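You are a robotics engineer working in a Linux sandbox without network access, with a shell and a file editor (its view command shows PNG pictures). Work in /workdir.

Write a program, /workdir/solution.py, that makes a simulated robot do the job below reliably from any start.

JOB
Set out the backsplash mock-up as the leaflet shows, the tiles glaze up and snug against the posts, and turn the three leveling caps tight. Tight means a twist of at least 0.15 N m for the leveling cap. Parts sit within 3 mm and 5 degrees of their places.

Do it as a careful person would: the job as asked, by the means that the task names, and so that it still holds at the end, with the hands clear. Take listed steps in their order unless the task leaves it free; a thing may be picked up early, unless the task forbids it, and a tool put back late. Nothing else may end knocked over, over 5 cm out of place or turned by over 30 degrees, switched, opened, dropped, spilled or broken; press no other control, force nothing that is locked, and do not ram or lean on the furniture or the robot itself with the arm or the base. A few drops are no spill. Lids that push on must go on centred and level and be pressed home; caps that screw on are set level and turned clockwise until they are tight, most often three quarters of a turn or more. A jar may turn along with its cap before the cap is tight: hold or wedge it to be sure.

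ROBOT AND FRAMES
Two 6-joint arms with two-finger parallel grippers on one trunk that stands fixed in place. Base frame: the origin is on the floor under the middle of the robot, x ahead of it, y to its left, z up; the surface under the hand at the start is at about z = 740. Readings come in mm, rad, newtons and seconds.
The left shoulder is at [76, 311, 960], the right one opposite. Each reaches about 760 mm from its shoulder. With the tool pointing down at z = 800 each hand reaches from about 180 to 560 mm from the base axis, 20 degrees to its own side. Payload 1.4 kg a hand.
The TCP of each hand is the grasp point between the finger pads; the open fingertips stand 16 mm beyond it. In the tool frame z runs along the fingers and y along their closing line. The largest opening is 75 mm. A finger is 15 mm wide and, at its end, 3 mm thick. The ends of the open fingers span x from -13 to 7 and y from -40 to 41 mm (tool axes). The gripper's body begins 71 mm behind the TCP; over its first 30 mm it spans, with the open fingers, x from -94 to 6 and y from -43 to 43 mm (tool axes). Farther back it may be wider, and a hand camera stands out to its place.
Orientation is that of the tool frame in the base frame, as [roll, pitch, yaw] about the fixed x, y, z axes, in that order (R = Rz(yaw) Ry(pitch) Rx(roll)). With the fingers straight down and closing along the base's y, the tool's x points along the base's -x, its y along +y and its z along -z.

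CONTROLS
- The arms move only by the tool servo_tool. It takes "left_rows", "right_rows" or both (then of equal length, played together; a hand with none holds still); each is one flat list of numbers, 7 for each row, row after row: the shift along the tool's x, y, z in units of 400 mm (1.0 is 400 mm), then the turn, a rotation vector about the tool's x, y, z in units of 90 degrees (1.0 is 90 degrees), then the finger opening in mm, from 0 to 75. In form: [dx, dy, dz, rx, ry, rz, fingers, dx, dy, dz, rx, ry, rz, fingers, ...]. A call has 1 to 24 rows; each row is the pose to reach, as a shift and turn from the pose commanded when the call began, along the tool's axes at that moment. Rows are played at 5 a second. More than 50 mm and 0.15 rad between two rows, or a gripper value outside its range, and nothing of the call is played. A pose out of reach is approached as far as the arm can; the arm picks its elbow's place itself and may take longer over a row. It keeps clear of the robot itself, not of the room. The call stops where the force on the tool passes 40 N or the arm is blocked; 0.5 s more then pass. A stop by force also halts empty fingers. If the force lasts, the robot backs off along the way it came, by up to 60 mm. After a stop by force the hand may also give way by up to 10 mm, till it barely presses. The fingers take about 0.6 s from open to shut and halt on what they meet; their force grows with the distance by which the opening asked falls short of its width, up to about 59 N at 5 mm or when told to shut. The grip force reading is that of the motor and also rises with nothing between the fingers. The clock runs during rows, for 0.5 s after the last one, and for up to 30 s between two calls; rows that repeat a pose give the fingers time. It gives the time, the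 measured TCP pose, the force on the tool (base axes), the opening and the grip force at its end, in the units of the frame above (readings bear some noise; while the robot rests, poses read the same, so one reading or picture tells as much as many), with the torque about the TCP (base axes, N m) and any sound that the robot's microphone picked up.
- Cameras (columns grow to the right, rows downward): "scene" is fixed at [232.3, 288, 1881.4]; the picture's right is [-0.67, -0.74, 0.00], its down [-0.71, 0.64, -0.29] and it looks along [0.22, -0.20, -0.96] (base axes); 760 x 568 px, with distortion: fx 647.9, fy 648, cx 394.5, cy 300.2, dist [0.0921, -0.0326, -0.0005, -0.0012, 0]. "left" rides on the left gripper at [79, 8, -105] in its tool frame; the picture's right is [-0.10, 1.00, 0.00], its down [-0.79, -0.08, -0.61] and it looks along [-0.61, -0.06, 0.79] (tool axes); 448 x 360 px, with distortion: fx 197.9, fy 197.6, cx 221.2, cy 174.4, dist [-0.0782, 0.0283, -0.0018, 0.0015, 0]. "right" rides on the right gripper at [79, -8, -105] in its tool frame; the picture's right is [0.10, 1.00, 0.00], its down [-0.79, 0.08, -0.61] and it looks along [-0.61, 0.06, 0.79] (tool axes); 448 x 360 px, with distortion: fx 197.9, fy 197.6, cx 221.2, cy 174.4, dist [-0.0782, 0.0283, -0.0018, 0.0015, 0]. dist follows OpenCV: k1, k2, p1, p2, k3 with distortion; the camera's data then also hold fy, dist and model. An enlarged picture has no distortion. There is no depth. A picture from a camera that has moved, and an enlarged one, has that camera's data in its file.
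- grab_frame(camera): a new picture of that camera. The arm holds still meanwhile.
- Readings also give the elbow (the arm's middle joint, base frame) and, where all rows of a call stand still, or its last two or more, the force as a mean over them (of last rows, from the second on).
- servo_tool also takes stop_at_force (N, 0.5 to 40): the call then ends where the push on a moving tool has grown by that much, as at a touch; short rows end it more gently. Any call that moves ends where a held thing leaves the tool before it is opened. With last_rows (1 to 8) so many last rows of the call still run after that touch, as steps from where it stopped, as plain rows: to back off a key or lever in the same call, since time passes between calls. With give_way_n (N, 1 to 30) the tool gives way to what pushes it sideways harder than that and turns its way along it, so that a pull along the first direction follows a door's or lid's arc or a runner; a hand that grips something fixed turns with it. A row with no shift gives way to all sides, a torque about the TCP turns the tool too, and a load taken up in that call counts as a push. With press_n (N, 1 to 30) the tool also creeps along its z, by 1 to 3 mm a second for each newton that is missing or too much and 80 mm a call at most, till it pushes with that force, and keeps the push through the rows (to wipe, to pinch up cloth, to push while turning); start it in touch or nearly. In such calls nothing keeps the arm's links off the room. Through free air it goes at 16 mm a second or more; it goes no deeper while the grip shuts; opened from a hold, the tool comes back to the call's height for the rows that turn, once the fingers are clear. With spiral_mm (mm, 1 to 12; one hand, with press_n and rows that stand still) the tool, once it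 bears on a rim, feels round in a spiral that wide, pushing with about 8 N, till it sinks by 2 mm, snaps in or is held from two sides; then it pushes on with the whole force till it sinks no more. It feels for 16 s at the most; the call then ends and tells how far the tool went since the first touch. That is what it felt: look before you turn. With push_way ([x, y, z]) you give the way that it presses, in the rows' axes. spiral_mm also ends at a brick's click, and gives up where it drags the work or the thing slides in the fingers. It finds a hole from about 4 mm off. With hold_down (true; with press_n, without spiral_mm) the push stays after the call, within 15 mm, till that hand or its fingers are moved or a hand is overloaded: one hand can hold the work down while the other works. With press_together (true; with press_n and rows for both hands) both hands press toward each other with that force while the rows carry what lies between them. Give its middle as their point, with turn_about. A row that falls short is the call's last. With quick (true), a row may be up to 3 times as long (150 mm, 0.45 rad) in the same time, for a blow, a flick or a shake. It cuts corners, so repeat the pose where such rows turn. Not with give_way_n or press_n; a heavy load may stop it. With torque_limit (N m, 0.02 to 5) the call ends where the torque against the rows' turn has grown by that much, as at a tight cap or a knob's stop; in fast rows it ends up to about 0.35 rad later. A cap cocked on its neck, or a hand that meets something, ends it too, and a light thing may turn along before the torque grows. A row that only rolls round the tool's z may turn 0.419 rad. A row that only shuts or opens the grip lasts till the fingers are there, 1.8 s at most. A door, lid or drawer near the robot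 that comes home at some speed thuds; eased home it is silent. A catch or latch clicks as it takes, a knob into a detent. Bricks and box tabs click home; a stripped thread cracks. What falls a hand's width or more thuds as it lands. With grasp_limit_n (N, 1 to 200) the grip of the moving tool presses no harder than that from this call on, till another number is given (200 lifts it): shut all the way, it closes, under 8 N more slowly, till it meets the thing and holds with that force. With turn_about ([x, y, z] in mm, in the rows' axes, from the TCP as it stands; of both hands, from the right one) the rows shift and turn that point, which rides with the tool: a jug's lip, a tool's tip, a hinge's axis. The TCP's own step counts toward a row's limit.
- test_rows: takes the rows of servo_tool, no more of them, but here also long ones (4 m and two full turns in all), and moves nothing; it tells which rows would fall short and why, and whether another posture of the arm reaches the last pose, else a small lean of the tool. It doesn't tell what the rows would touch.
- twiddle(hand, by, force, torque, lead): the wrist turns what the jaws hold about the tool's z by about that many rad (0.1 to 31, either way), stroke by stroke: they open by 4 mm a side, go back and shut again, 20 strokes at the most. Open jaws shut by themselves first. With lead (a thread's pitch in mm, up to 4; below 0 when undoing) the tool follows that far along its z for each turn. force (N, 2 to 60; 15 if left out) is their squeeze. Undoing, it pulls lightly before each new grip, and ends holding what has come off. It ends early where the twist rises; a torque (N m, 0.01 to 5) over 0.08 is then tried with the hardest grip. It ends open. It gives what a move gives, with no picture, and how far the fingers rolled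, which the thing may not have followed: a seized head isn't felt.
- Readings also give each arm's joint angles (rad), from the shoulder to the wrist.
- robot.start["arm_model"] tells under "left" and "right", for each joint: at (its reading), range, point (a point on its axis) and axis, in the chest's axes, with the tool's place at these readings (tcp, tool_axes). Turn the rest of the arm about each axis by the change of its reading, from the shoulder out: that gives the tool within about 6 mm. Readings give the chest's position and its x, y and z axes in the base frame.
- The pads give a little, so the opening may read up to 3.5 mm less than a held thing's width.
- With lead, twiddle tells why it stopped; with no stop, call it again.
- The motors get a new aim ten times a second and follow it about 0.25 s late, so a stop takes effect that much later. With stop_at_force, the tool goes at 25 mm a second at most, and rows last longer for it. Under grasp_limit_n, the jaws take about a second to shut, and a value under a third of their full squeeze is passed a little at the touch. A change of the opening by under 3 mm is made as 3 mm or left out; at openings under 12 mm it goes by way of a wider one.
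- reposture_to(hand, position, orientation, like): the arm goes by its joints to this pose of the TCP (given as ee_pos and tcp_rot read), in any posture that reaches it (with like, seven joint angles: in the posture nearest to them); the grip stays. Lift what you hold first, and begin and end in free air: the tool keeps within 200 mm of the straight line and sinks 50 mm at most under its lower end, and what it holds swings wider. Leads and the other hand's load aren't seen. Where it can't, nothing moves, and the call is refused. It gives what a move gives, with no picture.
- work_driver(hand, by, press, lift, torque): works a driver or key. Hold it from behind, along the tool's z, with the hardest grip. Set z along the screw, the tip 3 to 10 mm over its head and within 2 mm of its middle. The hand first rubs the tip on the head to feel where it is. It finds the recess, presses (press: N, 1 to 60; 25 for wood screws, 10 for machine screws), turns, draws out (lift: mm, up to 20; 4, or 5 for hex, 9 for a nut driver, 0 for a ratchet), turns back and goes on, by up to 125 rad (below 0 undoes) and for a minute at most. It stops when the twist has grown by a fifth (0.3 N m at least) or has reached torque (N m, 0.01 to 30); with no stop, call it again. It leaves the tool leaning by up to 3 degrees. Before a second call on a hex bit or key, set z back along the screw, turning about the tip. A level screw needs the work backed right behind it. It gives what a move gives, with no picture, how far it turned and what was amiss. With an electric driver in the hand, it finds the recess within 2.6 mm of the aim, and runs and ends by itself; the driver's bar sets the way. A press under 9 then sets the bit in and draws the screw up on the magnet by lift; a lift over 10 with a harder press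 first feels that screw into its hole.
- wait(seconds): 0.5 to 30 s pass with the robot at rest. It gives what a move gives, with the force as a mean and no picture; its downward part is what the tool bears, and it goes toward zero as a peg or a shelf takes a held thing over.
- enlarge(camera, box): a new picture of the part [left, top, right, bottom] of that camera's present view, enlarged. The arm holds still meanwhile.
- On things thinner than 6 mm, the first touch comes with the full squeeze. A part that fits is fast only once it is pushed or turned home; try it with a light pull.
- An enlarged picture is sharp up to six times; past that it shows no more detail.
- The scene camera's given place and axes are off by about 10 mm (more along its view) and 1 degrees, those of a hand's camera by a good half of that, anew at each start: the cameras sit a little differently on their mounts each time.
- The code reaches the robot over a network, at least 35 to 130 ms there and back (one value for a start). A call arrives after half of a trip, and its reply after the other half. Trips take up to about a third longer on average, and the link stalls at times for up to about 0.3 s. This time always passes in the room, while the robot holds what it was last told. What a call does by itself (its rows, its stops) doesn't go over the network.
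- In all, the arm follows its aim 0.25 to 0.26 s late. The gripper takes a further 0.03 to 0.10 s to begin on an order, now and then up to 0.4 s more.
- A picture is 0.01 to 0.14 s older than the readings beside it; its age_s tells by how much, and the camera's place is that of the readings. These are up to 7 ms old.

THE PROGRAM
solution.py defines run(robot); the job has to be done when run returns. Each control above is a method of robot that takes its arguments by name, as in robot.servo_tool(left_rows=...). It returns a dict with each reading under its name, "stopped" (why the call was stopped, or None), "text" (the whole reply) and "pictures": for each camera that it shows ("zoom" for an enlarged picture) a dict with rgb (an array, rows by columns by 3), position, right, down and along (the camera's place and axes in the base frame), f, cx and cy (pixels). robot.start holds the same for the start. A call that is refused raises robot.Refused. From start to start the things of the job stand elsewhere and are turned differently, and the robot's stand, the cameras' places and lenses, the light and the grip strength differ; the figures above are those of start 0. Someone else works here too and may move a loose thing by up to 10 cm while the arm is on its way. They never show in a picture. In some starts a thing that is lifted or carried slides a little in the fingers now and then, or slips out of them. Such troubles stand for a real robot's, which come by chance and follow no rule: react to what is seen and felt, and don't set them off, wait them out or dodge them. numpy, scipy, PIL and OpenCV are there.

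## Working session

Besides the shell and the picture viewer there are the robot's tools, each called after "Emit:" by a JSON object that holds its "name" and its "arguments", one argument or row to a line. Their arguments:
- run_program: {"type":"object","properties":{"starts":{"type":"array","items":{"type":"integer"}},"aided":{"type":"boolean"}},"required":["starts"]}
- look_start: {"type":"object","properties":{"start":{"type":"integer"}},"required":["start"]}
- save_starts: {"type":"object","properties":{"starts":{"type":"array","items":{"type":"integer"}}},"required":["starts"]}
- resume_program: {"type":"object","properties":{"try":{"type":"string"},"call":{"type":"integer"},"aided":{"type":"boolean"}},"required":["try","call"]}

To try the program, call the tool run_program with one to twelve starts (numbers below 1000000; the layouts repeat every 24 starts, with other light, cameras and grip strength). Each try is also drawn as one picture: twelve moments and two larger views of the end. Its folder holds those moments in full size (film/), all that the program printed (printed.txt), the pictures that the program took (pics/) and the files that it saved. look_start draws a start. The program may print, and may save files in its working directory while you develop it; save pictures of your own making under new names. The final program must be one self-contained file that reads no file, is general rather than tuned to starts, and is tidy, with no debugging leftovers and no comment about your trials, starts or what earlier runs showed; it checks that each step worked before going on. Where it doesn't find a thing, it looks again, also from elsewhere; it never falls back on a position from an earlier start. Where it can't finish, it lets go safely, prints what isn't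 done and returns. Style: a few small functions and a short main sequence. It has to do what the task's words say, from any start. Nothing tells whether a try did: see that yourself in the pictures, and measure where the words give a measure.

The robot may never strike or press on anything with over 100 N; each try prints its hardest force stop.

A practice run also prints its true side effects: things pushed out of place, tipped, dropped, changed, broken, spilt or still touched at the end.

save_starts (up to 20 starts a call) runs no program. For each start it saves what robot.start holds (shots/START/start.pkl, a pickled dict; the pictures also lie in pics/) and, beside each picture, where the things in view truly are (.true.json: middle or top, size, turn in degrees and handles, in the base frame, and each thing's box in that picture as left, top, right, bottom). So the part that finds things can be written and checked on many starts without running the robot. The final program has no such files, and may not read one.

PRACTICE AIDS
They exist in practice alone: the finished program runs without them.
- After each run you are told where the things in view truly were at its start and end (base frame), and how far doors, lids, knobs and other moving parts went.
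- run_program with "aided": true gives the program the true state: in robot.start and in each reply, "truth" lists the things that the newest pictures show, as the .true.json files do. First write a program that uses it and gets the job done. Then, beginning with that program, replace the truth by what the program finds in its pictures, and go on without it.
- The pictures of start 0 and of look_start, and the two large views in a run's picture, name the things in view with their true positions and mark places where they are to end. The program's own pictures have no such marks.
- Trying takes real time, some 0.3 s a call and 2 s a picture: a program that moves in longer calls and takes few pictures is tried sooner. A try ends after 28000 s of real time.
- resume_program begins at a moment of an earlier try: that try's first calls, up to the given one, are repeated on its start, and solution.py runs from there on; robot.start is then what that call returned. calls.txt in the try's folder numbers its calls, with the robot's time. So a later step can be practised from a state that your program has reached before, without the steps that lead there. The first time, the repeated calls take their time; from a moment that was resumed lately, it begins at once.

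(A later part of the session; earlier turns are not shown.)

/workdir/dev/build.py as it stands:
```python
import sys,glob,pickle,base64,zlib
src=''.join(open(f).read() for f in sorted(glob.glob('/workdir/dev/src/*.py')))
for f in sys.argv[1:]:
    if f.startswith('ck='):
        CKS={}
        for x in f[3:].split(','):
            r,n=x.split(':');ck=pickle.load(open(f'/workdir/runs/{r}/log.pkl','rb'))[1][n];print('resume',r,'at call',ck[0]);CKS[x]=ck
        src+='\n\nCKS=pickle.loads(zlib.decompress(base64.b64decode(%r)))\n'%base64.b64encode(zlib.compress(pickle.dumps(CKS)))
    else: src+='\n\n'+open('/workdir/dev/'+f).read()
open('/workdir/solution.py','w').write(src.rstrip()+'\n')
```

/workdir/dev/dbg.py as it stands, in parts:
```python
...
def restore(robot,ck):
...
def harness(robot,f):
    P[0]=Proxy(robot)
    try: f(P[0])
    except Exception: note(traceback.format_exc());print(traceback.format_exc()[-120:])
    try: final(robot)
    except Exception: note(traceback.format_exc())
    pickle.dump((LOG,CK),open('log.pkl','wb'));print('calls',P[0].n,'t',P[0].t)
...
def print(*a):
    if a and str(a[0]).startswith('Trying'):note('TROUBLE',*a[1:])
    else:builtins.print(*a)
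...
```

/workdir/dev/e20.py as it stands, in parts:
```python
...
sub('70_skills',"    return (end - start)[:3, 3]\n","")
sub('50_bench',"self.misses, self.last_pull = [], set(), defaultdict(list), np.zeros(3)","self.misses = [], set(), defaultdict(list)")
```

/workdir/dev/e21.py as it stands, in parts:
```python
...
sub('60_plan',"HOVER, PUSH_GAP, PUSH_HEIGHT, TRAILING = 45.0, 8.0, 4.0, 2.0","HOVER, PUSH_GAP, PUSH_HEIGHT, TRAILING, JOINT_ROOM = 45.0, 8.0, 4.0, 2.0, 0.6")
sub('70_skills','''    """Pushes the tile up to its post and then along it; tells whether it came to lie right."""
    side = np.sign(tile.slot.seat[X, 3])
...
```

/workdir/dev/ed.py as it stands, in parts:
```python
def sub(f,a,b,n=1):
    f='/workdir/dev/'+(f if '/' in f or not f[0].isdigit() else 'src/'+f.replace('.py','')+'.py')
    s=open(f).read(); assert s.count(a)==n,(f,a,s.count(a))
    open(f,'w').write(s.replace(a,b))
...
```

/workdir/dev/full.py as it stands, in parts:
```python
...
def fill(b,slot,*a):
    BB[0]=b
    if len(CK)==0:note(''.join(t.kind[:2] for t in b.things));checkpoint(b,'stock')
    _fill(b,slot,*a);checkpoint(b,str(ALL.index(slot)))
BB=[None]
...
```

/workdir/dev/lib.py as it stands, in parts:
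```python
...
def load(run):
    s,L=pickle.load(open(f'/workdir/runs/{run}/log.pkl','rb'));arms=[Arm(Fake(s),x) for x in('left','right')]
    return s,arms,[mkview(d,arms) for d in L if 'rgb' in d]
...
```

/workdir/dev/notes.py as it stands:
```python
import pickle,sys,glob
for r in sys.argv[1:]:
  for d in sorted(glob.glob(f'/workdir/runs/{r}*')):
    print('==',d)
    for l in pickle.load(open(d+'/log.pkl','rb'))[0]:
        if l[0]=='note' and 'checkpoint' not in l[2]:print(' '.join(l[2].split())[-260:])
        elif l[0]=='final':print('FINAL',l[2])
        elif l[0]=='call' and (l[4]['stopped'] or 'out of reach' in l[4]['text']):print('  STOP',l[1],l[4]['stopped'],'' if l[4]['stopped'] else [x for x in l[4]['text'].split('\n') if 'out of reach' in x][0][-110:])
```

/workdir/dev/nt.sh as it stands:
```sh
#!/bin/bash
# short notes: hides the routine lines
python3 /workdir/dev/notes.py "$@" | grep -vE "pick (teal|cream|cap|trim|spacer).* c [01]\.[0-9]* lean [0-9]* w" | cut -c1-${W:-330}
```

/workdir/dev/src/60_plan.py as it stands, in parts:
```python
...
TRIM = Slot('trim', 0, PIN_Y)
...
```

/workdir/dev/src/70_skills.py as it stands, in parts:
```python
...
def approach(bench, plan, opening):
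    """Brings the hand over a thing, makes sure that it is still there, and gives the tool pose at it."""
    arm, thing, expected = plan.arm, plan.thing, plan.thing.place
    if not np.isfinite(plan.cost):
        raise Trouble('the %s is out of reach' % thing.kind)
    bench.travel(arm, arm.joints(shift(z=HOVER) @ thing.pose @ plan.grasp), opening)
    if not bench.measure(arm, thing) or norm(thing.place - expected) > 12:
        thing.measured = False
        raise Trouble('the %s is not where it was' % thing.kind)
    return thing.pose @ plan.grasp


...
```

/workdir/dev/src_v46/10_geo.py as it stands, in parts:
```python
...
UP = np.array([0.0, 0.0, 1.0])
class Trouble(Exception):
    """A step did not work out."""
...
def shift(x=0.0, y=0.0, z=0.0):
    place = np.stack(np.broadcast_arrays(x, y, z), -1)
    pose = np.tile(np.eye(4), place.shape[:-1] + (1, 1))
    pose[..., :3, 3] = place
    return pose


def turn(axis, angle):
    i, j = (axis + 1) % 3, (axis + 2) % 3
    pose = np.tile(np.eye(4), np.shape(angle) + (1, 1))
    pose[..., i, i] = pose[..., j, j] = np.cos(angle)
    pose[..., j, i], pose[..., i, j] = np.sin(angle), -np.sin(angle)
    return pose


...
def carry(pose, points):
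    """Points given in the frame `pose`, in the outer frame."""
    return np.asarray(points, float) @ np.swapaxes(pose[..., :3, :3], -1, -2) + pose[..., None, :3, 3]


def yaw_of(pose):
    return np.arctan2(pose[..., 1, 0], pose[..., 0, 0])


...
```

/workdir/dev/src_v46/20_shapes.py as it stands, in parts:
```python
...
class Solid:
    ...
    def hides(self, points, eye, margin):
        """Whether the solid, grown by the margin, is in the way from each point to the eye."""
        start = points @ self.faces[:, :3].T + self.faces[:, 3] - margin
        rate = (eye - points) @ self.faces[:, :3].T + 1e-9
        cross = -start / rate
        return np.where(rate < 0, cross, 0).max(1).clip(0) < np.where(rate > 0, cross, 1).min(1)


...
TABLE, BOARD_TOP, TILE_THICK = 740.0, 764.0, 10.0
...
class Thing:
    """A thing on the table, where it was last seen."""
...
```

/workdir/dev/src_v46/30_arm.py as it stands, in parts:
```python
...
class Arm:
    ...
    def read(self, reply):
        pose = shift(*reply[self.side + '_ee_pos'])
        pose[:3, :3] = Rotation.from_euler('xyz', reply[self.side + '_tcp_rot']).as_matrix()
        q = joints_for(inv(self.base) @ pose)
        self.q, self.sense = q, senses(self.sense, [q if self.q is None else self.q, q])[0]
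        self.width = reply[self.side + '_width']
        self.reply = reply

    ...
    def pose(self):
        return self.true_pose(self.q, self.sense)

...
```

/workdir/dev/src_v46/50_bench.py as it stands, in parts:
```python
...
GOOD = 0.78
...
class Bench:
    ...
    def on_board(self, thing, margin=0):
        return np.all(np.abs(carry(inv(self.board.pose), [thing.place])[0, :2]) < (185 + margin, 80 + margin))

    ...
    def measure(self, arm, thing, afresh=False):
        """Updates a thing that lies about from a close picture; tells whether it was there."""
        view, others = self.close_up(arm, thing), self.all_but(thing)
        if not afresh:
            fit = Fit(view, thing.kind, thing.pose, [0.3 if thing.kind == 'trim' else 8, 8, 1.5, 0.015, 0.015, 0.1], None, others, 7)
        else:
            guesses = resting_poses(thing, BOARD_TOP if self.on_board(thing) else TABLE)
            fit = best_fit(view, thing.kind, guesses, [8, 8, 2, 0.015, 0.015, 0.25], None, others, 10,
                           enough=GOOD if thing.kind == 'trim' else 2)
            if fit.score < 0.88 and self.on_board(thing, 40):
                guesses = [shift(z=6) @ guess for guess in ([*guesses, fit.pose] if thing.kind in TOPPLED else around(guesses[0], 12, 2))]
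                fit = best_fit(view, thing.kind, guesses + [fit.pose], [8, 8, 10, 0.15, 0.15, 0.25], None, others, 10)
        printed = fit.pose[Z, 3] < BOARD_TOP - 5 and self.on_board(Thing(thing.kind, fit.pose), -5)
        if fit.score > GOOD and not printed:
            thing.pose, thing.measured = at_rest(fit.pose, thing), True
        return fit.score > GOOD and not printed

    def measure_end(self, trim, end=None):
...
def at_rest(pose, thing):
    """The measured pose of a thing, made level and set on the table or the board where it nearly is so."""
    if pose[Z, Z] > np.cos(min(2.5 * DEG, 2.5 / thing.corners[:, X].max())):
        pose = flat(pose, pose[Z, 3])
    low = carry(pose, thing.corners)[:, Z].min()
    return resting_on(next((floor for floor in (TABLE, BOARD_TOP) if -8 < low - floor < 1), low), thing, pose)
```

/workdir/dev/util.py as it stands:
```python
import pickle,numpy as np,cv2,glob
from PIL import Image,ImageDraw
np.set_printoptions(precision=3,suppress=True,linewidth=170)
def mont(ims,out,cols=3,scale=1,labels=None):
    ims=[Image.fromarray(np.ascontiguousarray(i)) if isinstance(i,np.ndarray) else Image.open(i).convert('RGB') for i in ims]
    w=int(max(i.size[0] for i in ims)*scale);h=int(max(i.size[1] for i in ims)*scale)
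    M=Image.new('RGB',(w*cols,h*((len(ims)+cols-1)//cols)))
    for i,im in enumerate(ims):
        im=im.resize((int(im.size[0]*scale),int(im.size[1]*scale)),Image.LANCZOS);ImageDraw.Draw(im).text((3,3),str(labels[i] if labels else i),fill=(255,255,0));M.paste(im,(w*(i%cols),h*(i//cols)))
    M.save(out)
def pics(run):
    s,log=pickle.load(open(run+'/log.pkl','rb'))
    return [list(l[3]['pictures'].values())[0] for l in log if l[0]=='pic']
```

```bash
cd /workdir/dev; cat src/40_vision* src/42_map*; cat lib.py
```

```text
# ---------------------------------------------------------------- pictures and edge fitting

PICTURE = np.array([448, 360])


class View:
    """A picture from a hand camera, enlarged round a point if one is given."""

    def __init__(self, arm, point=None, zoom=1.0):
        self.arm, self.q, self.sense, self.width = arm, arm.q, arm.sense, arm.width
        half = PICTURE / zoom / 2
        middle = half
        if point is not None:
            x, y, z = carry(inv(self.pose), [point])[0]
            camera = arm.robot.start['pictures'][arm.side]
            middle = np.array([camera['cx'], camera['cy']]) + camera['f'] * np.array([x, y]) / max(z, 1)
        middle = np.clip(middle, half, PICTURE - half)
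        crop = np.append(middle - half, middle + half).round().astype(int).tolist()
        picture = arm.robot.enlarge(camera=arm.side, box=crop)['pictures']['zoom']
        self.rgb = picture['rgb'].astype(np.float32)
        self.f, self.centre = picture['f'], np.array([picture['cx'], picture['cy']])

    @property
    def tool(self):
        return self.arm.true_pose(self.q, self.sense)

    @property
    def pose(self):
        return self.tool @ self.arm.camera

    def pixels(self, points):
        """Where points given in the camera's frame show."""
        return self.centre + self.f * points[..., :2] / np.maximum(points[..., 2:], 1)

    def shows(self, points, others=(), margin=2.0, hidden_by=1.0):
        """Which points given in the camera's frame are in the picture with nothing in front."""
        pixels = self.pixels(points)
        seen = np.all((pixels > 3) & (pixels < PICTURE - 4), 1) & (points[:, 2] > 20)
        starts = points * (1 - 4 / norm(points, axis=1, keepdims=True))
        screens = [(self.arm.camera, finger_solids(self.width) + HAND_BODY, margin)]
        screens += [(inv(thing.pose) @ self.pose, thing.solids, hidden_by) for thing in others]
        for camera, solids, grown in screens:
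            for solid in solids:
                seen[seen] = ~solid.hides(carry(camera, starts[seen]), camera[:3, 3], grown)
        return seen


def sample_lines(ends, spacing):
    """Points along lines, the direction at each, and the number of its line."""
    way = ends[:, 1] - ends[:, 0]
    counts = np.ceil(norm(way, axis=1) / spacing).astype(int)
    line = np.repeat(np.arange(len(ends)), counts)
    share = np.concatenate([(np.arange(count) + 0.5) / count for count in counts])
    return ends[line, 0] + share[:, None] * way[line], way[line] / norm(way[line], axis=1, keepdims=True), line


def outline(solids, eye, spacing):
    """Points on the silhouette of solids, with directions that have the inside on their left."""
    found = []
    for solid in solids:
        facing = ((eye - solid.edges[:, :1]) * solid.edges[:, 2:]).sum(2) > 0
        rim = solid.edges[facing[:, 0] != facing[:, 1]]
        points, ways, _ = sample_lines(rim[:, :2], spacing)
        ways *= np.sign((np.cross(ways, points - eye) * (solid.corners.mean(0) - points)).sum(1))[:, None]
        free = np.ones(len(points), bool)
        for other in solids:
            if other is not solid:
                free &= ~other.hides(2 * points - eye, eye, 0.2)
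        found.append(np.hstack([points, ways])[free])
    return np.hsplit(np.vstack(found), 2)


def trace_edges(view, image, points, ways, radius, thin):
    """Looks across each expected edge, or thin dark line, for the real one."""
    pixels = view.pixels(points)
    along = view.pixels(points + 0.2 * ways) - pixels
    along /= norm(along, axis=1, keepdims=True) + 1e-9
    inward = np.column_stack([along[:, 1], -along[:, 0]])
    step = max(0.25, radius / 16)
    offsets = np.arange(-radius - 12 * step, radius + 12.5 * step, step)
    profile = 0
    for aside in (-1.5, 0, 1.5):
        spots = ((pixels + aside * along)[:, None] + offsets[:, None] * inward[:, None]).astype(np.float32)
        profile = profile + cv2.remap(image, spots, None, cv2.INTER_CUBIC, borderMode=cv2.BORDER_REPLICATE) / 3
    response = np.where(thin[:, None], 40 * gaussian_filter1d(profile, 3.5, order=2), 10 * gaussian_filter1d(profile, 3.5, order=1))
    peak = (response * np.exp(-0.5 * (offsets / radius) ** 2))[:, 12:-12].argmax(1) + 12
    rows = np.arange(len(peak))
    for _ in range(3):
        peak += np.sign(response[rows, peak + 1] - response[rows, peak - 1]).astype(int) * (
            np.maximum(response[rows, peak + 1], response[rows, peak - 1]) > response[rows, peak])
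    before, strength, after = (response[rows, peak + k] for k in (-1, 0, 1))
    bend = np.minimum(before - 2 * strength + after, -1e-9)
    found = offsets[peak] + step * np.clip((before - after) / (2 * bend), -1, 1)
    return pixels + found[:, None] * inward, inward, strength


def pixel_rates(view, points, normals, pivot):
    """How fast points move along image normals when they shift and turn with `pivot`."""
    pull = np.column_stack([normals, -(normals * points[:, :2]).sum(1) / points[:, 2]]) * view.f / points[:, 2:]
    return np.hstack([pull @ pivot[:3, :3], np.cross(points - pivot[:3, 3], pull) @ pivot[:3, :3]])


FOCUS = shift(z=130)


def sight_edges(view, kind, seen, offset, others, radius, scale):
    """Points on the outline of a shape that sits at `offset` in the frame `seen`, and where the picture has them."""
    power, tint, solids = LOOKS[kind]
    if kind == 'trim' and (view.pose @ seen)[Z, Y] > 0.7:
        solids = [TRIM_SIDE]
    points, ways = outline(solids, inv(seen @ offset)[:3, 3], max(0.7, 3.5 / scale))
    thin = np.zeros(len(points), bool)
    if kind == 'board' and radius < 7 * scale:
        marks = sample_lines(PRINTED_LINES, 3.5 / scale)
        points, ways = np.vstack([points, marks[0]]), np.vstack([ways, marks[1]])
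        thin = np.append(thin, np.ones(len(marks[0]), bool))
    points, ways = carry(offset, points), ways @ offset[:3, :3].T
    keep = view.shows(carry(seen, points), others, 2.0 + 0.3 * radius / scale, 3.0 if kind == 'board' else 0.3)
    if keep.sum() < 12:
        return None
    points, ways, thin = points[keep], ways[keep], thin[keep]
    image = (((view.rgb + 10) / 120) ** power - 1) @ np.float32(tint) / power
    goals, normals, strength = trace_edges(view, image, carry(seen, points), ways @ seen[:3, :3].T, radius, thin)
    trust = np.clip(strength / np.where(thin, 0.04, 0.12), 0, 1) ** 2 * np.where(thin | (kind != 'board'), 1, 0.3)
    return points, ways, thin, goals, normals, strength, trust


class Fit:
    """The pose in which a shape's outline matches a picture best.

    `spread` tells how far the guess may be off, as shifts and turns in the frame `pivot`.
    `landmarks` are things that are fixed to the shape.
    """

    def __init__(self, view, kind, guess, spread, pivot=None, others=(), search=6.0, landmarks=()):
        self.view = view
        camera = view.pose
        pivot = inv(camera) @ (flat(guess, guess[2, 3]) if pivot is None else pivot)
        lever = inv(pivot) @ inv(camera) @ guess
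        step, self.seen, self.score = np.zeros(6), pivot @ lever, 0.0
        scale = view.f / max(abs(self.seen[2, 3] if kind != 'board' else norm(inv(self.seen)[2, 3]) * 1.2), 60)
        finest = max(1.5, 0.7 * scale)
        for radius in [r for r in search * scale * 0.6 ** np.arange(8) if r > finest] + [finest, finest]:
            sights = [sight_edges(view, part.kind, self.seen, inv(guess) @ part.pose, others, radius, scale)
                      for part in [Thing(kind, guess), *landmarks]]
            if not sights[0]:
                return
            points, ways, thin, goals, normals, strength, trust = map(np.concatenate, zip(*filter(None, sights)))
            for k in range(6):
                placed = carry(self.seen, points)
                miss = ((goals - view.pixels(placed)) * normals).sum(1)
                sigma = max(0.3 * finest, 0.5 * radius * 0.75 ** k)
                weight = trust / (1 + (miss / sigma) ** 2 / 2) ** 2 / sigma ** 2 / 4
                rates = pixel_rates(view, placed, normals, pivot @ shift(*step[:3]))
                stiffness = np.diag(1 / np.square(spread))
                step += np.linalg.solve(rates.T * weight @ rates + stiffness, rates.T @ (weight * miss) - stiffness @ step)
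                self.seen = pivot @ to_pose(step) @ lever
        rates = pixel_rates(view, placed, normals, FOCUS)
        self.information = rates.T * weight @ rates
        self.hits = (np.abs(miss) < finest) & (strength > np.where(thin, 0.015, 0.05))
        side = np.round(np.arctan2(ways[:, 1], ways[:, 0]) / (90 * DEG)) % 4 + 4 * thin
        side[len(sights[0][0]):] = -1
        fewest = 9 if kind == 'trim' else 4
        merit = self.hits * (1 - 0.3 * np.abs(miss) / finest)
        self.score = float(np.mean([merit[side == k].mean() for k in range(8) if (side == k).sum() > fewest] or 0))
        self.points = points

    @property
    def pose(self):
        return self.view.pose @ self.seen


def best_fit(view, kind, guesses, *args, enough=0.88, **options):
    """Tries the guesses in turn until one gives a clear match."""
    fits = []
    for guess in guesses:
        fits.append(Fit(view, kind, guess, *args, **options))
        if fits[-1].score > enough:
            break
    return max(fits, key=lambda fit: fit.score)


def around(pose, pitch, rings):
    """Guesses on a level grid round a pose, the nearest first."""
    x, y = grid(*[pitch * np.arange(-rings, rings + 1)] * 2)
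    order = np.argsort(np.hypot(x, y))
    return shift(x[order], y[order]) @ pose


def face(x, y, z):
    return box((-x, x), (-y, y), (z - 0.05, z))


# How each thing stands out: a power and a mix of red, green and blue that is high inside, and its outline.
LOOKS = {
    'board': (2.0, (0, 0.25, 0.5), [face(184.7, 79.7, 0)]),
    'teal tile': (1.5, (-0.7, 0.7, 0.7), [face(49.8, 24.8, 9.9)]),
    'cream tile': (3.0, (0.25, 0.25, 0), [face(49.8, 24.8, 9.9)]),
    'half tile': (3.0, (0.25, 0.25, 0), [face(23.8, 24.8, 9.9)]),
    'trim': (3.0, (0, 0.25, 0.25), [face(173.9, 6.87, 11)]),
    'spacer': (1.0, (0, 1, -1), SHAPES['spacer']),
    'cap': (1.0, (1, -1, 0), SHAPES['cap']),
}
TRIM_SIDE = box((-173.9, 173.9), (6.95, 7), (0.1, 10.9))


# ---------------------------------------------------------------- a map of the table

CELL = 2.0
MAP = np.stack(np.meshgrid(np.arange(150, 850, CELL), np.arange(-780, 780, CELL), 11, indexing='ij'), -1)[:, :, 0]
TABLE_COLOUR = np.array([0.24, 0.21, 4.38])


def colours(view):
    """Redness, yellowness and brightness against the brown of the table, and where the hand leaves them in view."""
    red, green, blue = np.log(view.rgb + 8).transpose(2, 0, 1)
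    image = np.dstack([red - green, green - blue, green])
    brown = np.all(np.abs(image - TABLE_COLOUR) < (0.1, 0.11, 0.55), 2)
    image -= np.median(image[brown], 0) if brown.mean() > 0.05 else TABLE_COLOUR
    rows, columns = grid(np.arange(1.5, PICTURE[1], 4), np.arange(1.5, PICTURE[0], 4))
    rays = np.column_stack([(np.column_stack([columns, rows]) - view.centre) / view.f, np.ones(len(rows))])
    free = cv2.resize(np.uint8(view.shows(400 * rays, margin=6)).reshape(PICTURE[::-1] // 4), red.shape[::-1])
    return np.dstack([image * free[..., None], free]).astype(np.float32)


def mosaic(views, floor):
    """The colours of what lies on a level, from above, blended so that near and steep views count most."""
    total = np.zeros(MAP.shape[:2] + (4,))
    for view in views:
        camera = view.pose
        points = carry(inv(camera), MAP + floor * UP)
        steepness = (camera[2, 3] - floor) / norm(points, axis=2)
        weight = steepness ** 8 * (points[..., 2] > 30) * (steepness > 0.4)
        total += weight[..., None] * cv2.remap(colours(view), view.pixels(points).astype(np.float32), None, cv2.INTER_LINEAR)
    return (total[..., :3] / np.where(total[..., 3:] > 0, total[..., 3:], np.nan)).transpose(2, 0, 1)


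def patches(mask, finest):
    """The outlines, in the table's frame, of the patches of a mask that are at least so many cells wide."""
    mask = cv2.morphologyEx(np.uint8(mask), cv2.MORPH_OPEN, np.ones((finest, finest)))
    contours = cv2.findContours(mask, cv2.RETR_EXTERNAL, cv2.CHAIN_APPROX_NONE)[0]
    return [np.float32(MAP[contour[:, 0, 1], contour[:, 0, 0], :2]) for contour in contours]


def prism(outline, low, high):
    corners = cv2.approxPolyDP(cv2.convexHull(outline), 5, True)[:, 0]
    return Solid([(x, y, z) for x, y in corners for z in (low, high)])


def spot_things(views, floor, known=()):
    """The things on a level whose colour and size show in the views, apart from the known ones."""
    red, yellow, bright = mosaic(views, floor)
    pale = (red + yellow < -0.22) & (red > -0.3)
    found = []
    for kind, mask, lengths, widths in (
            ('board', pale & (bright > 0.2), (310, 430), (125, 210)),
            ('teal tile', (red < -0.3) & (yellow < -0.1), (82, 125), (38, 72)),
            ('cream tile', pale & (bright > 0.66), (84, 116), (38, 64)),
            ('half tile', pale & (bright > 0.66), (39, 62), (37, 60)),
            ('trim', (red + yellow < -0.25) & (bright > 0.66), (310, 375), (6, 28)),
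            ('spacer', (yellow - red > 0.3) & (yellow > 0.1) & (bright > 0.2), (14, 55), (11, 40)),
            ('cap', (red > 0.12) & (red + yellow > 0.25), (28, 85), (24, 55)),
            ('block', (yellow - red > 0.08) & (red > -0.16) & (yellow < 0.22) & (bright > 0.35), (60, 120), (28, 70))):
        mask = cv2.morphologyEx(np.uint8(mask), cv2.MORPH_CLOSE, np.ones((5, 5) if kind == 'block' else (1, 1)))
        for tile in known:
            if 'tile' in tile.kind and tile.slot and kind not in ('spacer', 'cap'):
                cells = (carry(tile.pose, tile.corners) - MAP[0, 0])[:, 1::-1] / CELL
                cv2.fillConvexPoly(mask, cv2.convexHull(np.int32(cells.round())), 0)
        for patch in patches(mask, 21 if kind == 'board' else 3):
            middle, size, angle = cv2.minAreaRect(patch)
            pose = shift(*middle, BOARD_TOP if kind == 'board' else floor) @ turn(Z, (angle + 90 * (size[1] > size[0])) * DEG)
            sized = lengths[0] < max(size) + CELL < lengths[1] and widths[0] < min(size) + CELL < widths[1]
            if (sized and cv2.contourArea(patch) > 0.55 * size[0] * size[1]
                    and all(norm(thing.place[:2] - middle) > 24 for thing in known if thing.kind == kind)
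                    and all(thing.solids[0].depth(pose[:3, 3] + 9 * UP) < 0 for thing in known if thing.kind == 'leaflet')):
                found.append(Thing(kind, pose))
    return found


def read_map(views):
    """The table top, and the things on it."""
    red, yellow, bright = mosaic(views, TABLE)
    brown = (np.abs(red) < 0.11) & (np.abs(yellow) < 0.16) & (bright < 0.4)
    top = prism(max(patches(brown, 15), key=cv2.contourArea), 0, 2000)
    leaflets = [Thing('leaflet', np.eye(4), [prism(patch, TABLE, TABLE + 300)])
                for patch in patches((red + yellow < -0.2) | (red + yellow > 0.25), 11)
                if patch[:, 0].max() > 800 and patch[:, 0].min() > 600 and np.ptp(patch[:, 1]) > 150]
    return top, leaflets + [thing for thing in spot_things(views, TABLE, leaflets) if top.depth(thing.place) > 10]
import glob,pickle,json,sys
from util import mont
for _f in sorted(glob.glob('/workdir/dev/src/*.py')): exec(compile(open(_f).read(),_f,'exec'))
np.set_printoptions(precision=2,suppress=True,linewidth=190)
class Fake:
    def __init__(s,start): s.start=start
def mkview(d,arms):
    v=View.__new__(View);v.arm=arms[d['side']!='left'];v.q=d['q'];v.sense=d['sense'];v.width=d['width'];v.rgb=d['rgb'].astype(np.float32);v.f=d['f'];v.centre=d['centre'];v.tag=d['tag'];v.d=d;return v
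def load(run):
    s,L=pickle.load(open(f'/workdir/runs/{run}/log.pkl','rb'));arms=[Arm(Fake(s),x) for x in('left','right')]
    return s,arms,[mkview(d,arms) for d in L if 'rgb' in d]
KIND={'tile mock-up board':'board','cream half tile':'half tile','teal subway tile':'teal tile','cream subway tile':'cream tile','joint spacer':'spacer','edge trim':'trim','leveling cap':'cap'}
def tpose(t): return shift(*t['centre'][:2],764 if 'board' in t['name'] else 740)@turn(Z,t['yaw']*DEG)
def truth(s): return [Thing(KIND[t['name']],tpose(t)) for t in {(t['name'],tuple(t['centre'])):t for t in s['truth']}.values()]
def show(v,fits=(),k=2,gam=.8):
    im=cv2.resize(np.uint8(255*(v.rgb/255)**gam),None,fx=k,fy=k,interpolation=cv2.INTER_CUBIC)
    for f in fits:
        if not hasattr(f,'points'):continue
        for p,h in zip(v.pixels(carry(f.seen,f.points)),f.hits): cv2.circle(im,tuple(np.int32((p+.5)*k)),0 if k<2 else 1,(0,255,0) if h else (255,0,255),-1)
    return im
def replay(run):
    d=glob.glob(f'/workdir/runs/{run}')[0];L,CK=pickle.load(open(d+'/log.pkl','rb'));s=pickle.load(open('/workdir/shots/0/start.pkl','rb'))
    vs=[l for l in L if l[0]=='view'];files=sorted(glob.glob(d+'/pics/*_zoom.png'),key=lambda f:int(f.split('/')[-1].split('_')[0]))[-len(vs):]
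    def get(n):
        i=[l[1] for l in vs].index(n);x=vs[i][2];a=Arm(Fake(s),x['side']);a.errors=x['errors'];a.q,a.sense,a.width=x['q'],x['sense'],x['width']
        v=mkview(dict(x,rgb=cv2.cvtColor(cv2.imread(files[i]),cv2.COLOR_BGR2RGB),tag=n),[a,a]);v.n=n;return v
    return L,CK,get
def st(p): return to_step(p)*[1,1,1,1/DEG,1/DEG,1/DEG]
def from_ck(run,name):
    ALL=FAR_ROW+NEAR_ROW+SPACERS+[TRIM]+CAPS
    n,d=pickle.load(open(f'/workdir/runs/{run}/log.pkl','rb'))[1][name];b=Bench(Fake(pickle.load(open('/workdir/shots/0/start.pkl','rb'))));b.top=Solid(d['top'])
    for k,p,c,s,m in d['things']:
        t=Thing(k,p,None if c is None else [Solid(c)]);t.slot=None if s is None else ALL[s];t.measured=m;b.things.append(t)
    b.board=b.things[0];b.done=[t.slot for t in b.things if t.slot]
    for a,x in zip(b.arms,d['arms']):vars(a).update(x)
    return b
_fc=from_ck
def from_ck(run,name):
    b=_fc(run,name)
    for a in b.arms:a.straightest=getattr(a,'straightest',LOWEST[2])
    return b
```

View /tmp/m.png

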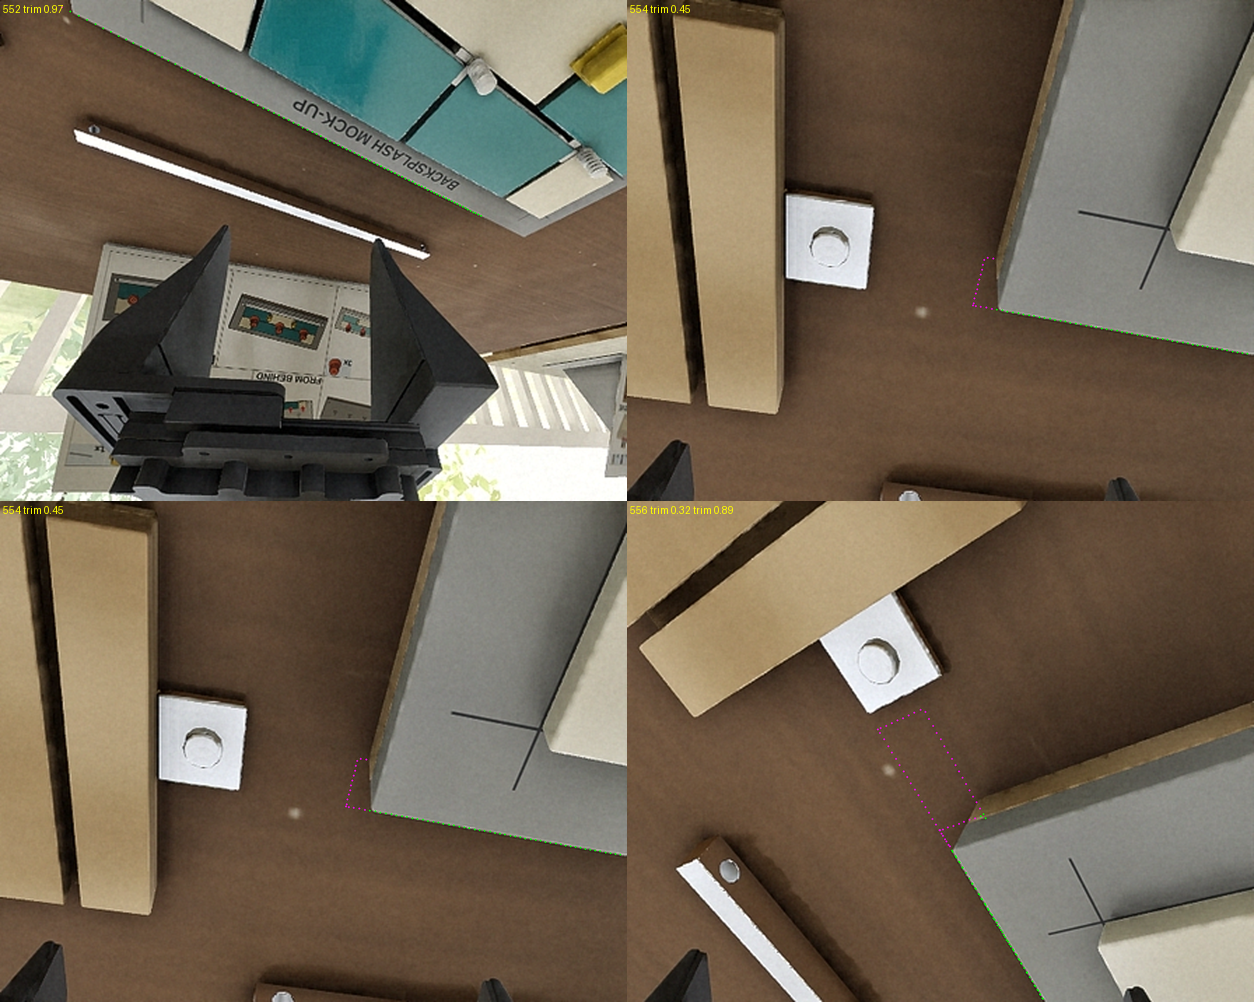

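```bash
cd /workdir/dev; for r in 046 047; do python3 notes.py $r | grep -E "==|drag trim|examine trim|pick trim|TROUBLE the trim|hole_miss" | awk '{k=$0; sub(/^\[[^]]*\]/,"",k)} k!=p{print} {p=k}' | grep -v hole_miss | sed 's#/workdir/runs/##' | cut -c1-120; done
```

```text
== 046_start48
[511 t983] pick trim l c 0.00 lean 5 w 13.20 [-0.8 0. -0.4 0. -0.2 0. ]
== 046_start49
[642 t1185] pick trim r c 0.00 lean 5 w 13.30 [-1.1 0. -1.1 0. -0.4 0. ]
[692 t1285] pick trim r c 1.00 lean 13 w 13.60 [-1.1 -0. -1.1 0. -0.2 0. ]
== 046_start50
[531 t989] examine trim True [ 625.6 -264.9] vs exp [ 7. -2.7 0.4]
[538 t1003] pick trim r c 1.77 lean 12 w 13.30 [ 0.4 0. 3.1 0. 0.1 -0. ]
== 046_start51
[703 t1204] drag trim r to [673. -67.9] got [ 687.3 -182.8]
[709 t1214] examine trim True [ 700.5 -200.5] vs exp [-17. -14. 0.]
[718 t1236] drag trim r to [675.3 -83.2] got [669. -73.7]
[737 t1282] drag trim l to [681.6 103.6] got [687.9 111.3]
[741 t1289] examine trim True [692.8 99.5] vs exp [-11.6 -5.4 -1.6]
[752 t1316] drag trim l to [560.3 189.1] got [553.2 194.5]
[764 t1341] pick trim l c 2.46 lean 0 stage w 13.20 [0.4 0. 0. 0. 0. 0. ]
[784 t1384] pick trim r c 0.00 lean 5 w 13.20 [ 1.3 0. 1.4 0. -0.5 0. ]
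== 046_start52
[514 t967] drag trim r to [ 633.2 -306.1] got [ 629.7 -303.1]
[518 t974] examine trim True [ 635.7 -300. ] vs exp [ 2.7 -6.2 -0.5]
[529 t1001] pick trim r c 3.23 lean 23 w 13.20 [-0.4 0. 0.4 -0. -0. 0. ]
== 046_start53
[555 t1003] pick trim l c 3.07 lean 46 w 12.90 [ 0.5 0. -0. -0. 0.1 0. ]
== 046_start54
[559 t995] examine trim True [651.2 52.9] vs exp [-7.1 -0.8 -0.1]
[570 t1018] drag trim l to [650.7 72.9] got [651.6 81.6]
[585 t1050] drag trim l to [652.8 118.2] got [653.9 127.7]
[589 t1058] examine trim True [656.6 122.2] vs exp [-5.5 -2.6 -0.1]
[604 t1090] drag trim l to [578.9 141.1] got [569.7 138.5]
[608 t1099] examine trim True [579.1 132.4] vs exp [-6.4 -9.3 -2.1]
[614 t1111] pick trim l c 1.17 lean 19 w 13.10 [-0.3 0. 1.6 0. -0.1 -0. ]
== 046_start55
[515 t961] pick trim r c 1.94 lean 41 w 12.90 [-0.5 0. 0.6 0. -0.1 -0. ]
== 046_start56
[553 t990] pick trim l c 1.87 lean 37 w 13.10 [1.6 0. 0.8 0. 0.5 0. ]
== 046_start57
[634 t1236] drag trim l to [691.6 328.3] got [689.3 341.2]
[638 t1244] examine trim True [694.3 334.4] vs exp [-6.7 -5.1 -0.3]
[648 t1266] drag trim l to [679.8 392.6] got [675.2 402.9]
[664 t1299] drag trim l to [524.8 442.2] got [511.5 436.9]
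[676 t1318] examine trim False [511.5 436.9] vs exp [-0. -0. -0.]
[715 t1397] pick trim l c 3.40 lean 28 w 13.20 [-1.5 0. -0.8 0. 0.4 -0. ]
== 046_start58
[528 t986] pick trim l c 2.51 lean 46 w 13.10 [ 1.1 0. 1.3 0. -0.1 0. ]
== 046_start59
[570 t1054] examine trim True [655.6 -75.9] vs exp [6.2 1.4 0.1]
[578 t1072] drag trim r to [638.5 -86.4] got [637.1 -88.9]
[593 t1104] drag trim r to [ 639.3 -106.2] got [ 638.3 -117.4]
[597 t1110] examine trim True [ 641. -109.] vs exp [ 8.4 -2.9 0.6]
[609 t1136] drag trim r to [ 621.5 -104.5] got [ 616.6 -105. ]
[613 t1144] examine trim True [ 622.7 -108. ] vs exp [-3.1 -6. 0.8]
[624 t1167] pick trim r c 2.60 lean 41 w 13.00 [ 0.4 -0. -0.4 -0. 0.7 -0. ]
== 047_start60
[764 t1439] pick trim l c 2.64 lean 46 w 13.10 [-0.3 0. 0.1 0. 0.2 0. ]
== 047_start61
[625 t1148] pick trim r c 3.12 lean 45 w 13.10 [-0.4 0. -0.5 0. 0.3 0. ]
== 047_start62
[607 t1074] pick trim r c 0.00 lean 5 w 13.40 [ 0.3 0. -0.2 0. -0.2 0. ]
== 047_start63
[535 t993] drag trim r to [672.5 -98.1] got [ 672.2 -107.1]
[549 t1023] drag trim r to [ 672.3 -124.9] got [ 672.6 -132.6]
[565 t1056] drag trim r to [ 641.2 -152.6] got [ 640.4 -155.3]
[577 t1080] pick trim r c 2.32 lean 46 w 13.10 [ 0.1 0. -0.6 -0. 0.1 -0. ]
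== 047_start64
[685 t1251] pick trim r c 4.28 lean 37 w 13.20 [-0.5 0. -0.7 0. -0.2 0. ]
== 047_start65
[529 t921] drag trim r to [ 626.8 -204. ] got [ 621.3 -204.6]
[533 t929] examine trim True [ 629.3 -200. ] vs exp [ 3.8 -8.4 -0.9]
[544 t954] pick trim r c 3.10 lean 28 w 13.00 [-0.5 0. 0.9 0. -0. -0. ]
== 047_start67
[477 t860] pick trim r c 1.12 lean 50 w 12.90 [-1. 0. -0.6 0. -0.1 0. ]
== 047_start68
[732 t1341] drag trim l to [676.6 314.2] got [675.8 324.2]
[736 t1349] examine trim True [681.1 320.6] vs exp [-3.7 -5.2 -0.1]
[746 t1374] drag trim l to [610.9 359. ] got [607.6 363.2]
[756 t1394] pick trim l c 1.66 lean 28 w 13.20 [ 0.7 0. 1.4 0. -0. -0. ]
== 047_start69
[626 t1142] drag trim l to [667.8 144. ] got [664.7 155.1]
[641 t1177] drag trim l to [621.5 368.1] got [622.6 374.2]
[645 t1184] examine trim True [627.3 366.4] vs exp [-7.7 -5.1 0.1]
[655 t1205] pick trim l c 2.07 lean 23 w 13.20 [ 0.5 -0. 0.6 0. 0.4 -0. ]
== 047_start70
[550 t956] drag trim r to [ 605.4 -121.8] got [ 596.3 -123.4]
[556 t969] examine trim True [ 563.6 -101.7] vs exp [20.1 33.7 -1.2]
[556 t969] TROUBLE the trim is out of reach
== 047_start75
[593 t1067] drag trim r to [672.3 -67.8] got [664.3 -56.2]
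[597 t1074] examine trim True [669.1 -61.8] vs exp [-5.3 -5.1 -0.3]
[611 t1110] drag trim l to [677.8 98. ] got [679.9 108.4]
[615 t1117] examine trim True [683.1 96.1] vs exp [-12.2 -3.8 -1. ]
[625 t1139] drag trim l to [666.5 107.2] got [660.9 109.1]
[629 t1147] examine trim True [668.8 104.7] vs exp [-3.9 -8.2 -1.6]
[639 t1172] drag trim l to [537.7 196.5] got [532.6 200.9]
[650 t1194] pick trim l c 2.00 lean 5 stage w 13.20 [ 0.5 0. -0.2 0. 0.2 0. ]
[668 t1232] pick trim r c 0.00 lean 5 w 12.90 [-1.1 0. -1.2 0. -0.2 0. ]
== 047_start90
[658 t1247] drag trim l to [700. 204.3] got [700.7 214.9]
[662 t1255] examine trim True [705.2 207.4] vs exp [-6.9 -5.3 0.1]
[671 t1274] drag trim l to [689.1 219.3] got [683.1 219.2]
[675 t1280] examine trim True [690. 215.1] vs exp [-3.4 -7.2 -0.8]
[684 t1298] drag trim l to [673.9 227. ] got [667.6 228.5]
[688 t1303] examine trim True [674.3 222.9] vs exp [-4.9 -7.1 -1.5]
[697 t1325] drag trim l to [600.8 317.8] got [596.1 321.6]
[701 t1332] examine trim True [602.6 313.5] vs exp [-7.3 -7.4 -0.3]
[708 t1346] pick trim l c 2.80 lean 46 w 13.00 [ 0.6 0. 1.7 -0. 0.1 -0. ]
```

```bash
cd /workdir/dev; cat p14.py; python3 - <<'EOF'
import pickle
L,CK=pickle.load(open('/workdir/runs/047_start70/log.pkl','rb'))
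print({k:v[0] for k,v in CK.items()})
EOF
sed -n 535,552p /workdir/runs/047_start70/calls.txt | cut -c1-150; ./nt.sh 046_start57 | sed -n '/^\[664/,/^\[716/p'
```

```text
def go(robot):
    b=restore(robot,list(CKS.values())[0]);BB[0]=b
    for a in b.arms:a.held=None;a.read(robot.start);a.aim=a.q;a.adrift=True;a.opening=a.width;a.shunned=[]
    t=[t for t in b.things if t.kind=='trim'][0];t.pose=shift(594,152,740)@turn(Z,yaw_of(t.pose));t.measured=False;b.last_pull=np.array([-130,90,0.])
    def tr():
        x=[x for x in robot.grab_frame(camera='scene')['truth'] if 'trim' in x['name']][0];return x['centre'],x['yaw'],x['tilt']
    for k in range(15):
        try:
            t=b.loose('trim')[0];print(k,'side' if t.pose[Z,Y]>.7 else 'up',carry(t.pose,[(0,0,5.5)])[0],tr())
            if t.pose[Z,Y]>.7:roll_over(b,t)
            else:
                s=1 if b.last_pull@t.pose[:3,Y]>0 else -1
                p=plan_stroke(b,t,[(x,6*s,11) for x in(0,60,-60)],26*s*t.pose[:3,Y],True);drag(b,p);t.pose=shift(*-13*s*t.pose[:3,Y])@p.spot
        except Trouble as e:print(e)
def run(robot): harness(robot,go)
{'stock': 73, '0': 111, '1': 154, '2': 182, '3': 208, '4': 275, '5': 333, '6': 378, '8': 537, '7': 525}
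535 930.0 s servo_tool
536 930.2 s enlarge
537 930.5 s enlarge
538 933.3 s servo_tool
539 933.3 s enlarge
540 935.9 s servo_tool
541 936.0 s enlarge
542 940.9 s servo_tool
543 940.9 s enlarge
544 943.5 s servo_tool
545 944.6 s servo_tool
546 946.6 s servo_tool
547 948.4 s servo_tool
548 951.5 s servo_tool
549 953.5 s servo_tool
550 955.5 s servo_tool
551 960.1 s servo_tool
552 960.2 s enlarge
[664 t1299] drag trim l to [524.8 442.2] got [511.5 436.9]
[676 t1318] examine trim False [511.5 436.9] vs exp [-0. -0. -0.]
[698 t1354] look_again [('trim', array([625., 413.]))]
[703 t1369] end True [ 0.3 -1.8 -0.4 0.6 -0.1 -0.1] true-me None
[715 t1397] pick trim l c 3.40 lean 28 w 13.20 [-1.5 0. -0.8 0. 0.4 -0. ]
[720 t1414] held [0.97] [ 0.4 0.4 1.6 -0. -0.3 -0.2]
[731 t1432] hole_miss -165.00 [ 0.4 -3.8 6.7] tilt None
[735 t1442] hole_miss 165.00 [-0.2 -0.1 0. ] tilt None
[744 t1463] push [0 1] [('l', 28)]
[747 t1468] hole_miss -165.00 [-0.4 0.1 0. ] tilt None
[751 t1478] hole_miss 165.00 [-0.3 0.6 0. ] tilt None
[781 t1543] lower_into 7.70 [-1.8 -3.3 26.2] [-0.8 1. 0.5]
[787 t1558] plan_turning 1.89 left 11 lean 40
  STOP 873 stopped in row 21 (left hand): the torque grew by the amount asked; the commanded pose is now the measured one 
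  STOP 878 stopped in row 3 (left hand): the torque grew by the amount asked; the commanded pose is now the measured one 
[887 t1804] tighten 11.5 10.6 9.7 9.0 7.9 7.0 6.5 5.9 4.9 3.8 3.4 2.9 1.8 0.6 0.0 0.0 T
[908 t1839] lower_into 7.27 [-104.7 -1.2 26.7] [-0.1 0.3 0.1]
[914 t1855] plan_turning 1.52 left 13 lean 30
  STOP 989 stopped in row 16 (left hand): the torque grew by the amount asked; the commanded pose is now the measured one 
  STOP 994 stopped in row 3 (left hand): the torque grew by the amount asked; the commanded pose is now the measured one 
  STOP 999 stopped in row 4 (left hand): the torque grew by the amount asked; the commanded pose is now the measured one 
[1008 t2097] tighten 12.0 10.8 10.1 9.2 7.7 6.9 5.9 5.1 3.6 2.8 2.0 0.6 0.5 0.3 0.2 T
[1030 t2137] lower_into 3.35 [106.2 -2.2 30.6] [-0.1 -0.1 0.8]
[1046 t2156] lower_into 4.92 [103.3 0.8 29.2] [ 0.7 1. -0.4]
[1052 t2172] plan_turning 1.52 right 13 lean 30
  STOP 1124 stopped in row 24 (right hand): the torque grew by the amount asked; the commanded pose is now the measured one 
  STOP 1129 stopped in row 5 (right hand): the torque grew by the amount asked; the commanded pose is now the measured one 
  STOP 1134 stopped in row 5 (right hand): the torque grew by the amount asked; the commanded pose is now the measured one 
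[1143 t2412] tighten 12.0 10.0 9.3 8.2 7.2 6.2 5.0 4.1 3.3 2.5 1.2 0.4 0.0 0.0 0.0 T
```

```bash
cd /workdir/dev; cat > t55.py <<'EOF'
from lib import *
import collections
cnt=collections.Counter()
for d in sorted(glob.glob('/workdir/runs/04[067]_start*')):
    L,_=pickle.load(open(d+'/log.pkl','rb'));V={l[1]:l[2] for l in L if l[0]=='view'}
    for l in L:
        if l[0]=='fit' and l[2]=='trim' and l[3]>GOOD:
            v=V[l[1]];r=np.column_stack([(l[7]-v['centre'])/v['f'],np.ones(len(l[7]))]);c=inv(l[4]);o=c[:3,3];r=r@c[:3,:3].T
            if l[6][2,1]>.7:p=o+r*((7-o[1])/r[:,1])[:,None];u=p[:,2]-5.5;h=5
            else:p=o+r*((11-o[2])/r[:,2])[:,None];u=p[:,1];h=6.6
            a,b=(u>h).sum(),(u<-h).sum();cnt[min(a,b)>9]+=1
            if min(a,b)<=15:print(d[-12:],l[1],round(l[3],2),a,b)
print(cnt)
EOF
python3 t55.py
```

```text
/046_start58 558 0.98 64 14
/047_start63 524 0.98 12 10
/047_start63 541 0.98 11 9
/047_start69 618 0.99 12 9
/047_start70 552 0.97 0 91
/047_start70 556 0.89 1 35
Counter({np.True_: 371, np.False_: 4})
```

```bash
cd /workdir/dev; cat > e22.py <<'EOF'
from ed import *
sub('50_bench','''        printed = fit.pose[Z, 3] < BOARD_TOP - 5 and self.on_board(Thing(thing.kind, fit.pose), -5)
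        if fit.score > GOOD and not printed:
            thing.pose, thing.measured = at_rest(fit.pose, thing), True
        return fit.score > GOOD and not printed
''','''        middle, eye = carry(inv(self.board.pose), [*carry(fit.pose, [5 * UP]), view.pose[:3, 3]])
        if fit.score <= GOOD or self.board.solids[0].hides(middle[None], eye, 0):
            return False
        thing.pose, thing.measured = at_rest(fit.pose, thing), True
        return True
''')
sub('50_bench','''"""Updates a thing that lies about from a close picture; tells whether it was there."""''',
'''"""Updates a thing that lies about from a close picture; tells whether it was there.

        A match that lies behind the board is only the board's own edge or print.
        """''')
sub('70_skills','''    if not np.isfinite(plan.cost):
        raise Trouble('the %s is out of reach' % thing.kind)
''','''    if not np.isfinite(plan.cost):
        if not bench.on_board(thing):
            bench.things.remove(thing)
        raise Trouble('the %s is out of reach' % thing.kind)
''')
EOF
python3 e22.py; sed -i 's/self.board.solids\[0\].hides(middle\[None\], eye, 0):/self.board.solids[0].hides(middle[None], eye, 0).any():/' src/50_bench.py
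cat > p15.py <<'EOF'
def go(robot):
    b=restore(robot,list(CKS.values())[0]);BB[0]=b
    for a in b.arms:a.held=None;a.read(robot.start);a.aim=a.q;a.adrift=True;a.opening=a.width;a.shunned=[]
    t=[t for t in b.things if t.kind=='trim'][0];t.pose=shift(596.3,-123.4,740)@turn(Z,yaw_of(t.pose));t.measured=False
    fill(b,TRIM,hang_trim,snug_trim)
def run(robot): harness(robot,go)
EOF
python3 build.py dbg.py full.py ck=047_start70:8 p15.py
```

```text
resume 047_start70 at call 537
```

Emit:
{"name": "resume_program", "arguments": {
  "try": "047_start70",
  "call": 550
}}

```text
start 70: the program ran to its end; ended at 1190 s after 117 calls; force stops 0; side effects: none; picture: runs/048_start70/film.png
truly, at the start (base frame, mm): tile mock-up board middle [491.0, -71.0, 769.0], turned -92.0 degrees; cream half tile middle [482.0, -518.0, 745.0], turned -11.0 degrees; teal subway tile middle [411.0, 187.0, 745.0], turned -103.0 degrees; teal subway tile middle [531.0, 388.0, 745.0], turned 83.0 degrees; cream half tile middle [441.0, -309.0, 745.0], turned 126.0 degrees; teal subway tile middle [669.0, 294.0, 745.0], turned 51.0 degrees; cream subway tile middle [647.0, 150.0, 745.0], turned -70.0 degrees; teal subway tile middle [391.0, 347.0, 745.0], turned -43.0 degrees; joint spacer middle [350.0, -30.0, 752.0], turned -135.0 degrees; joint spacer middle [721.0, -200.0, 752.0], turned -92.0 degrees; edge trim middle [675.0, -106.0, 745.0], turned -91.0 degrees; leveling cap middle [361.0, -270.0, 757.0], turned -83.0 degrees; leveling cap middle [239.0, -289.0, 757.0], turned 149.0 degrees; leveling cap middle [482.0, -428.0, 757.0], turned 168.0 degrees
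truly, at the end (base frame, mm): tile mock-up board middle [491.0, -71.0, 769.0], turned -92.0 degrees; cream half tile middle [522.0, 58.0, 769.0], turned 88.0 degrees; teal subway tile middle [520.0, -20.0, 769.0], turned -92.0 degrees; teal subway tile middle [468.0, 34.0, 769.0], turned -92.0 degrees; cream half tile middle [513.0, -202.0, 769.0], turned 88.0 degrees; teal subway tile middle [460.0, -174.0, 769.0], turned -92.0 degrees; cream subway tile middle [464.0, -71.0, 769.0], turned -92.0 degrees; teal subway tile middle [516.0, -124.0, 769.0], turned -93.0 degrees; joint spacer middle [458.0, -123.0, 778.0], turned 88.0 degrees; joint spacer middle [461.0, -19.0, 778.0], turned -93.0 degrees; edge trim middle [430.0, -69.0, 769.0], turned -92.0 degrees; leveling cap middle [361.0, -270.0, 757.0], turned -83.0 degrees; leveling cap middle [239.0, -289.0, 757.0], turned 149.0 degrees; leveling cap middle [482.0, -428.0, 757.0], turned 168.0 degrees
calls 653 t 1189.6
```

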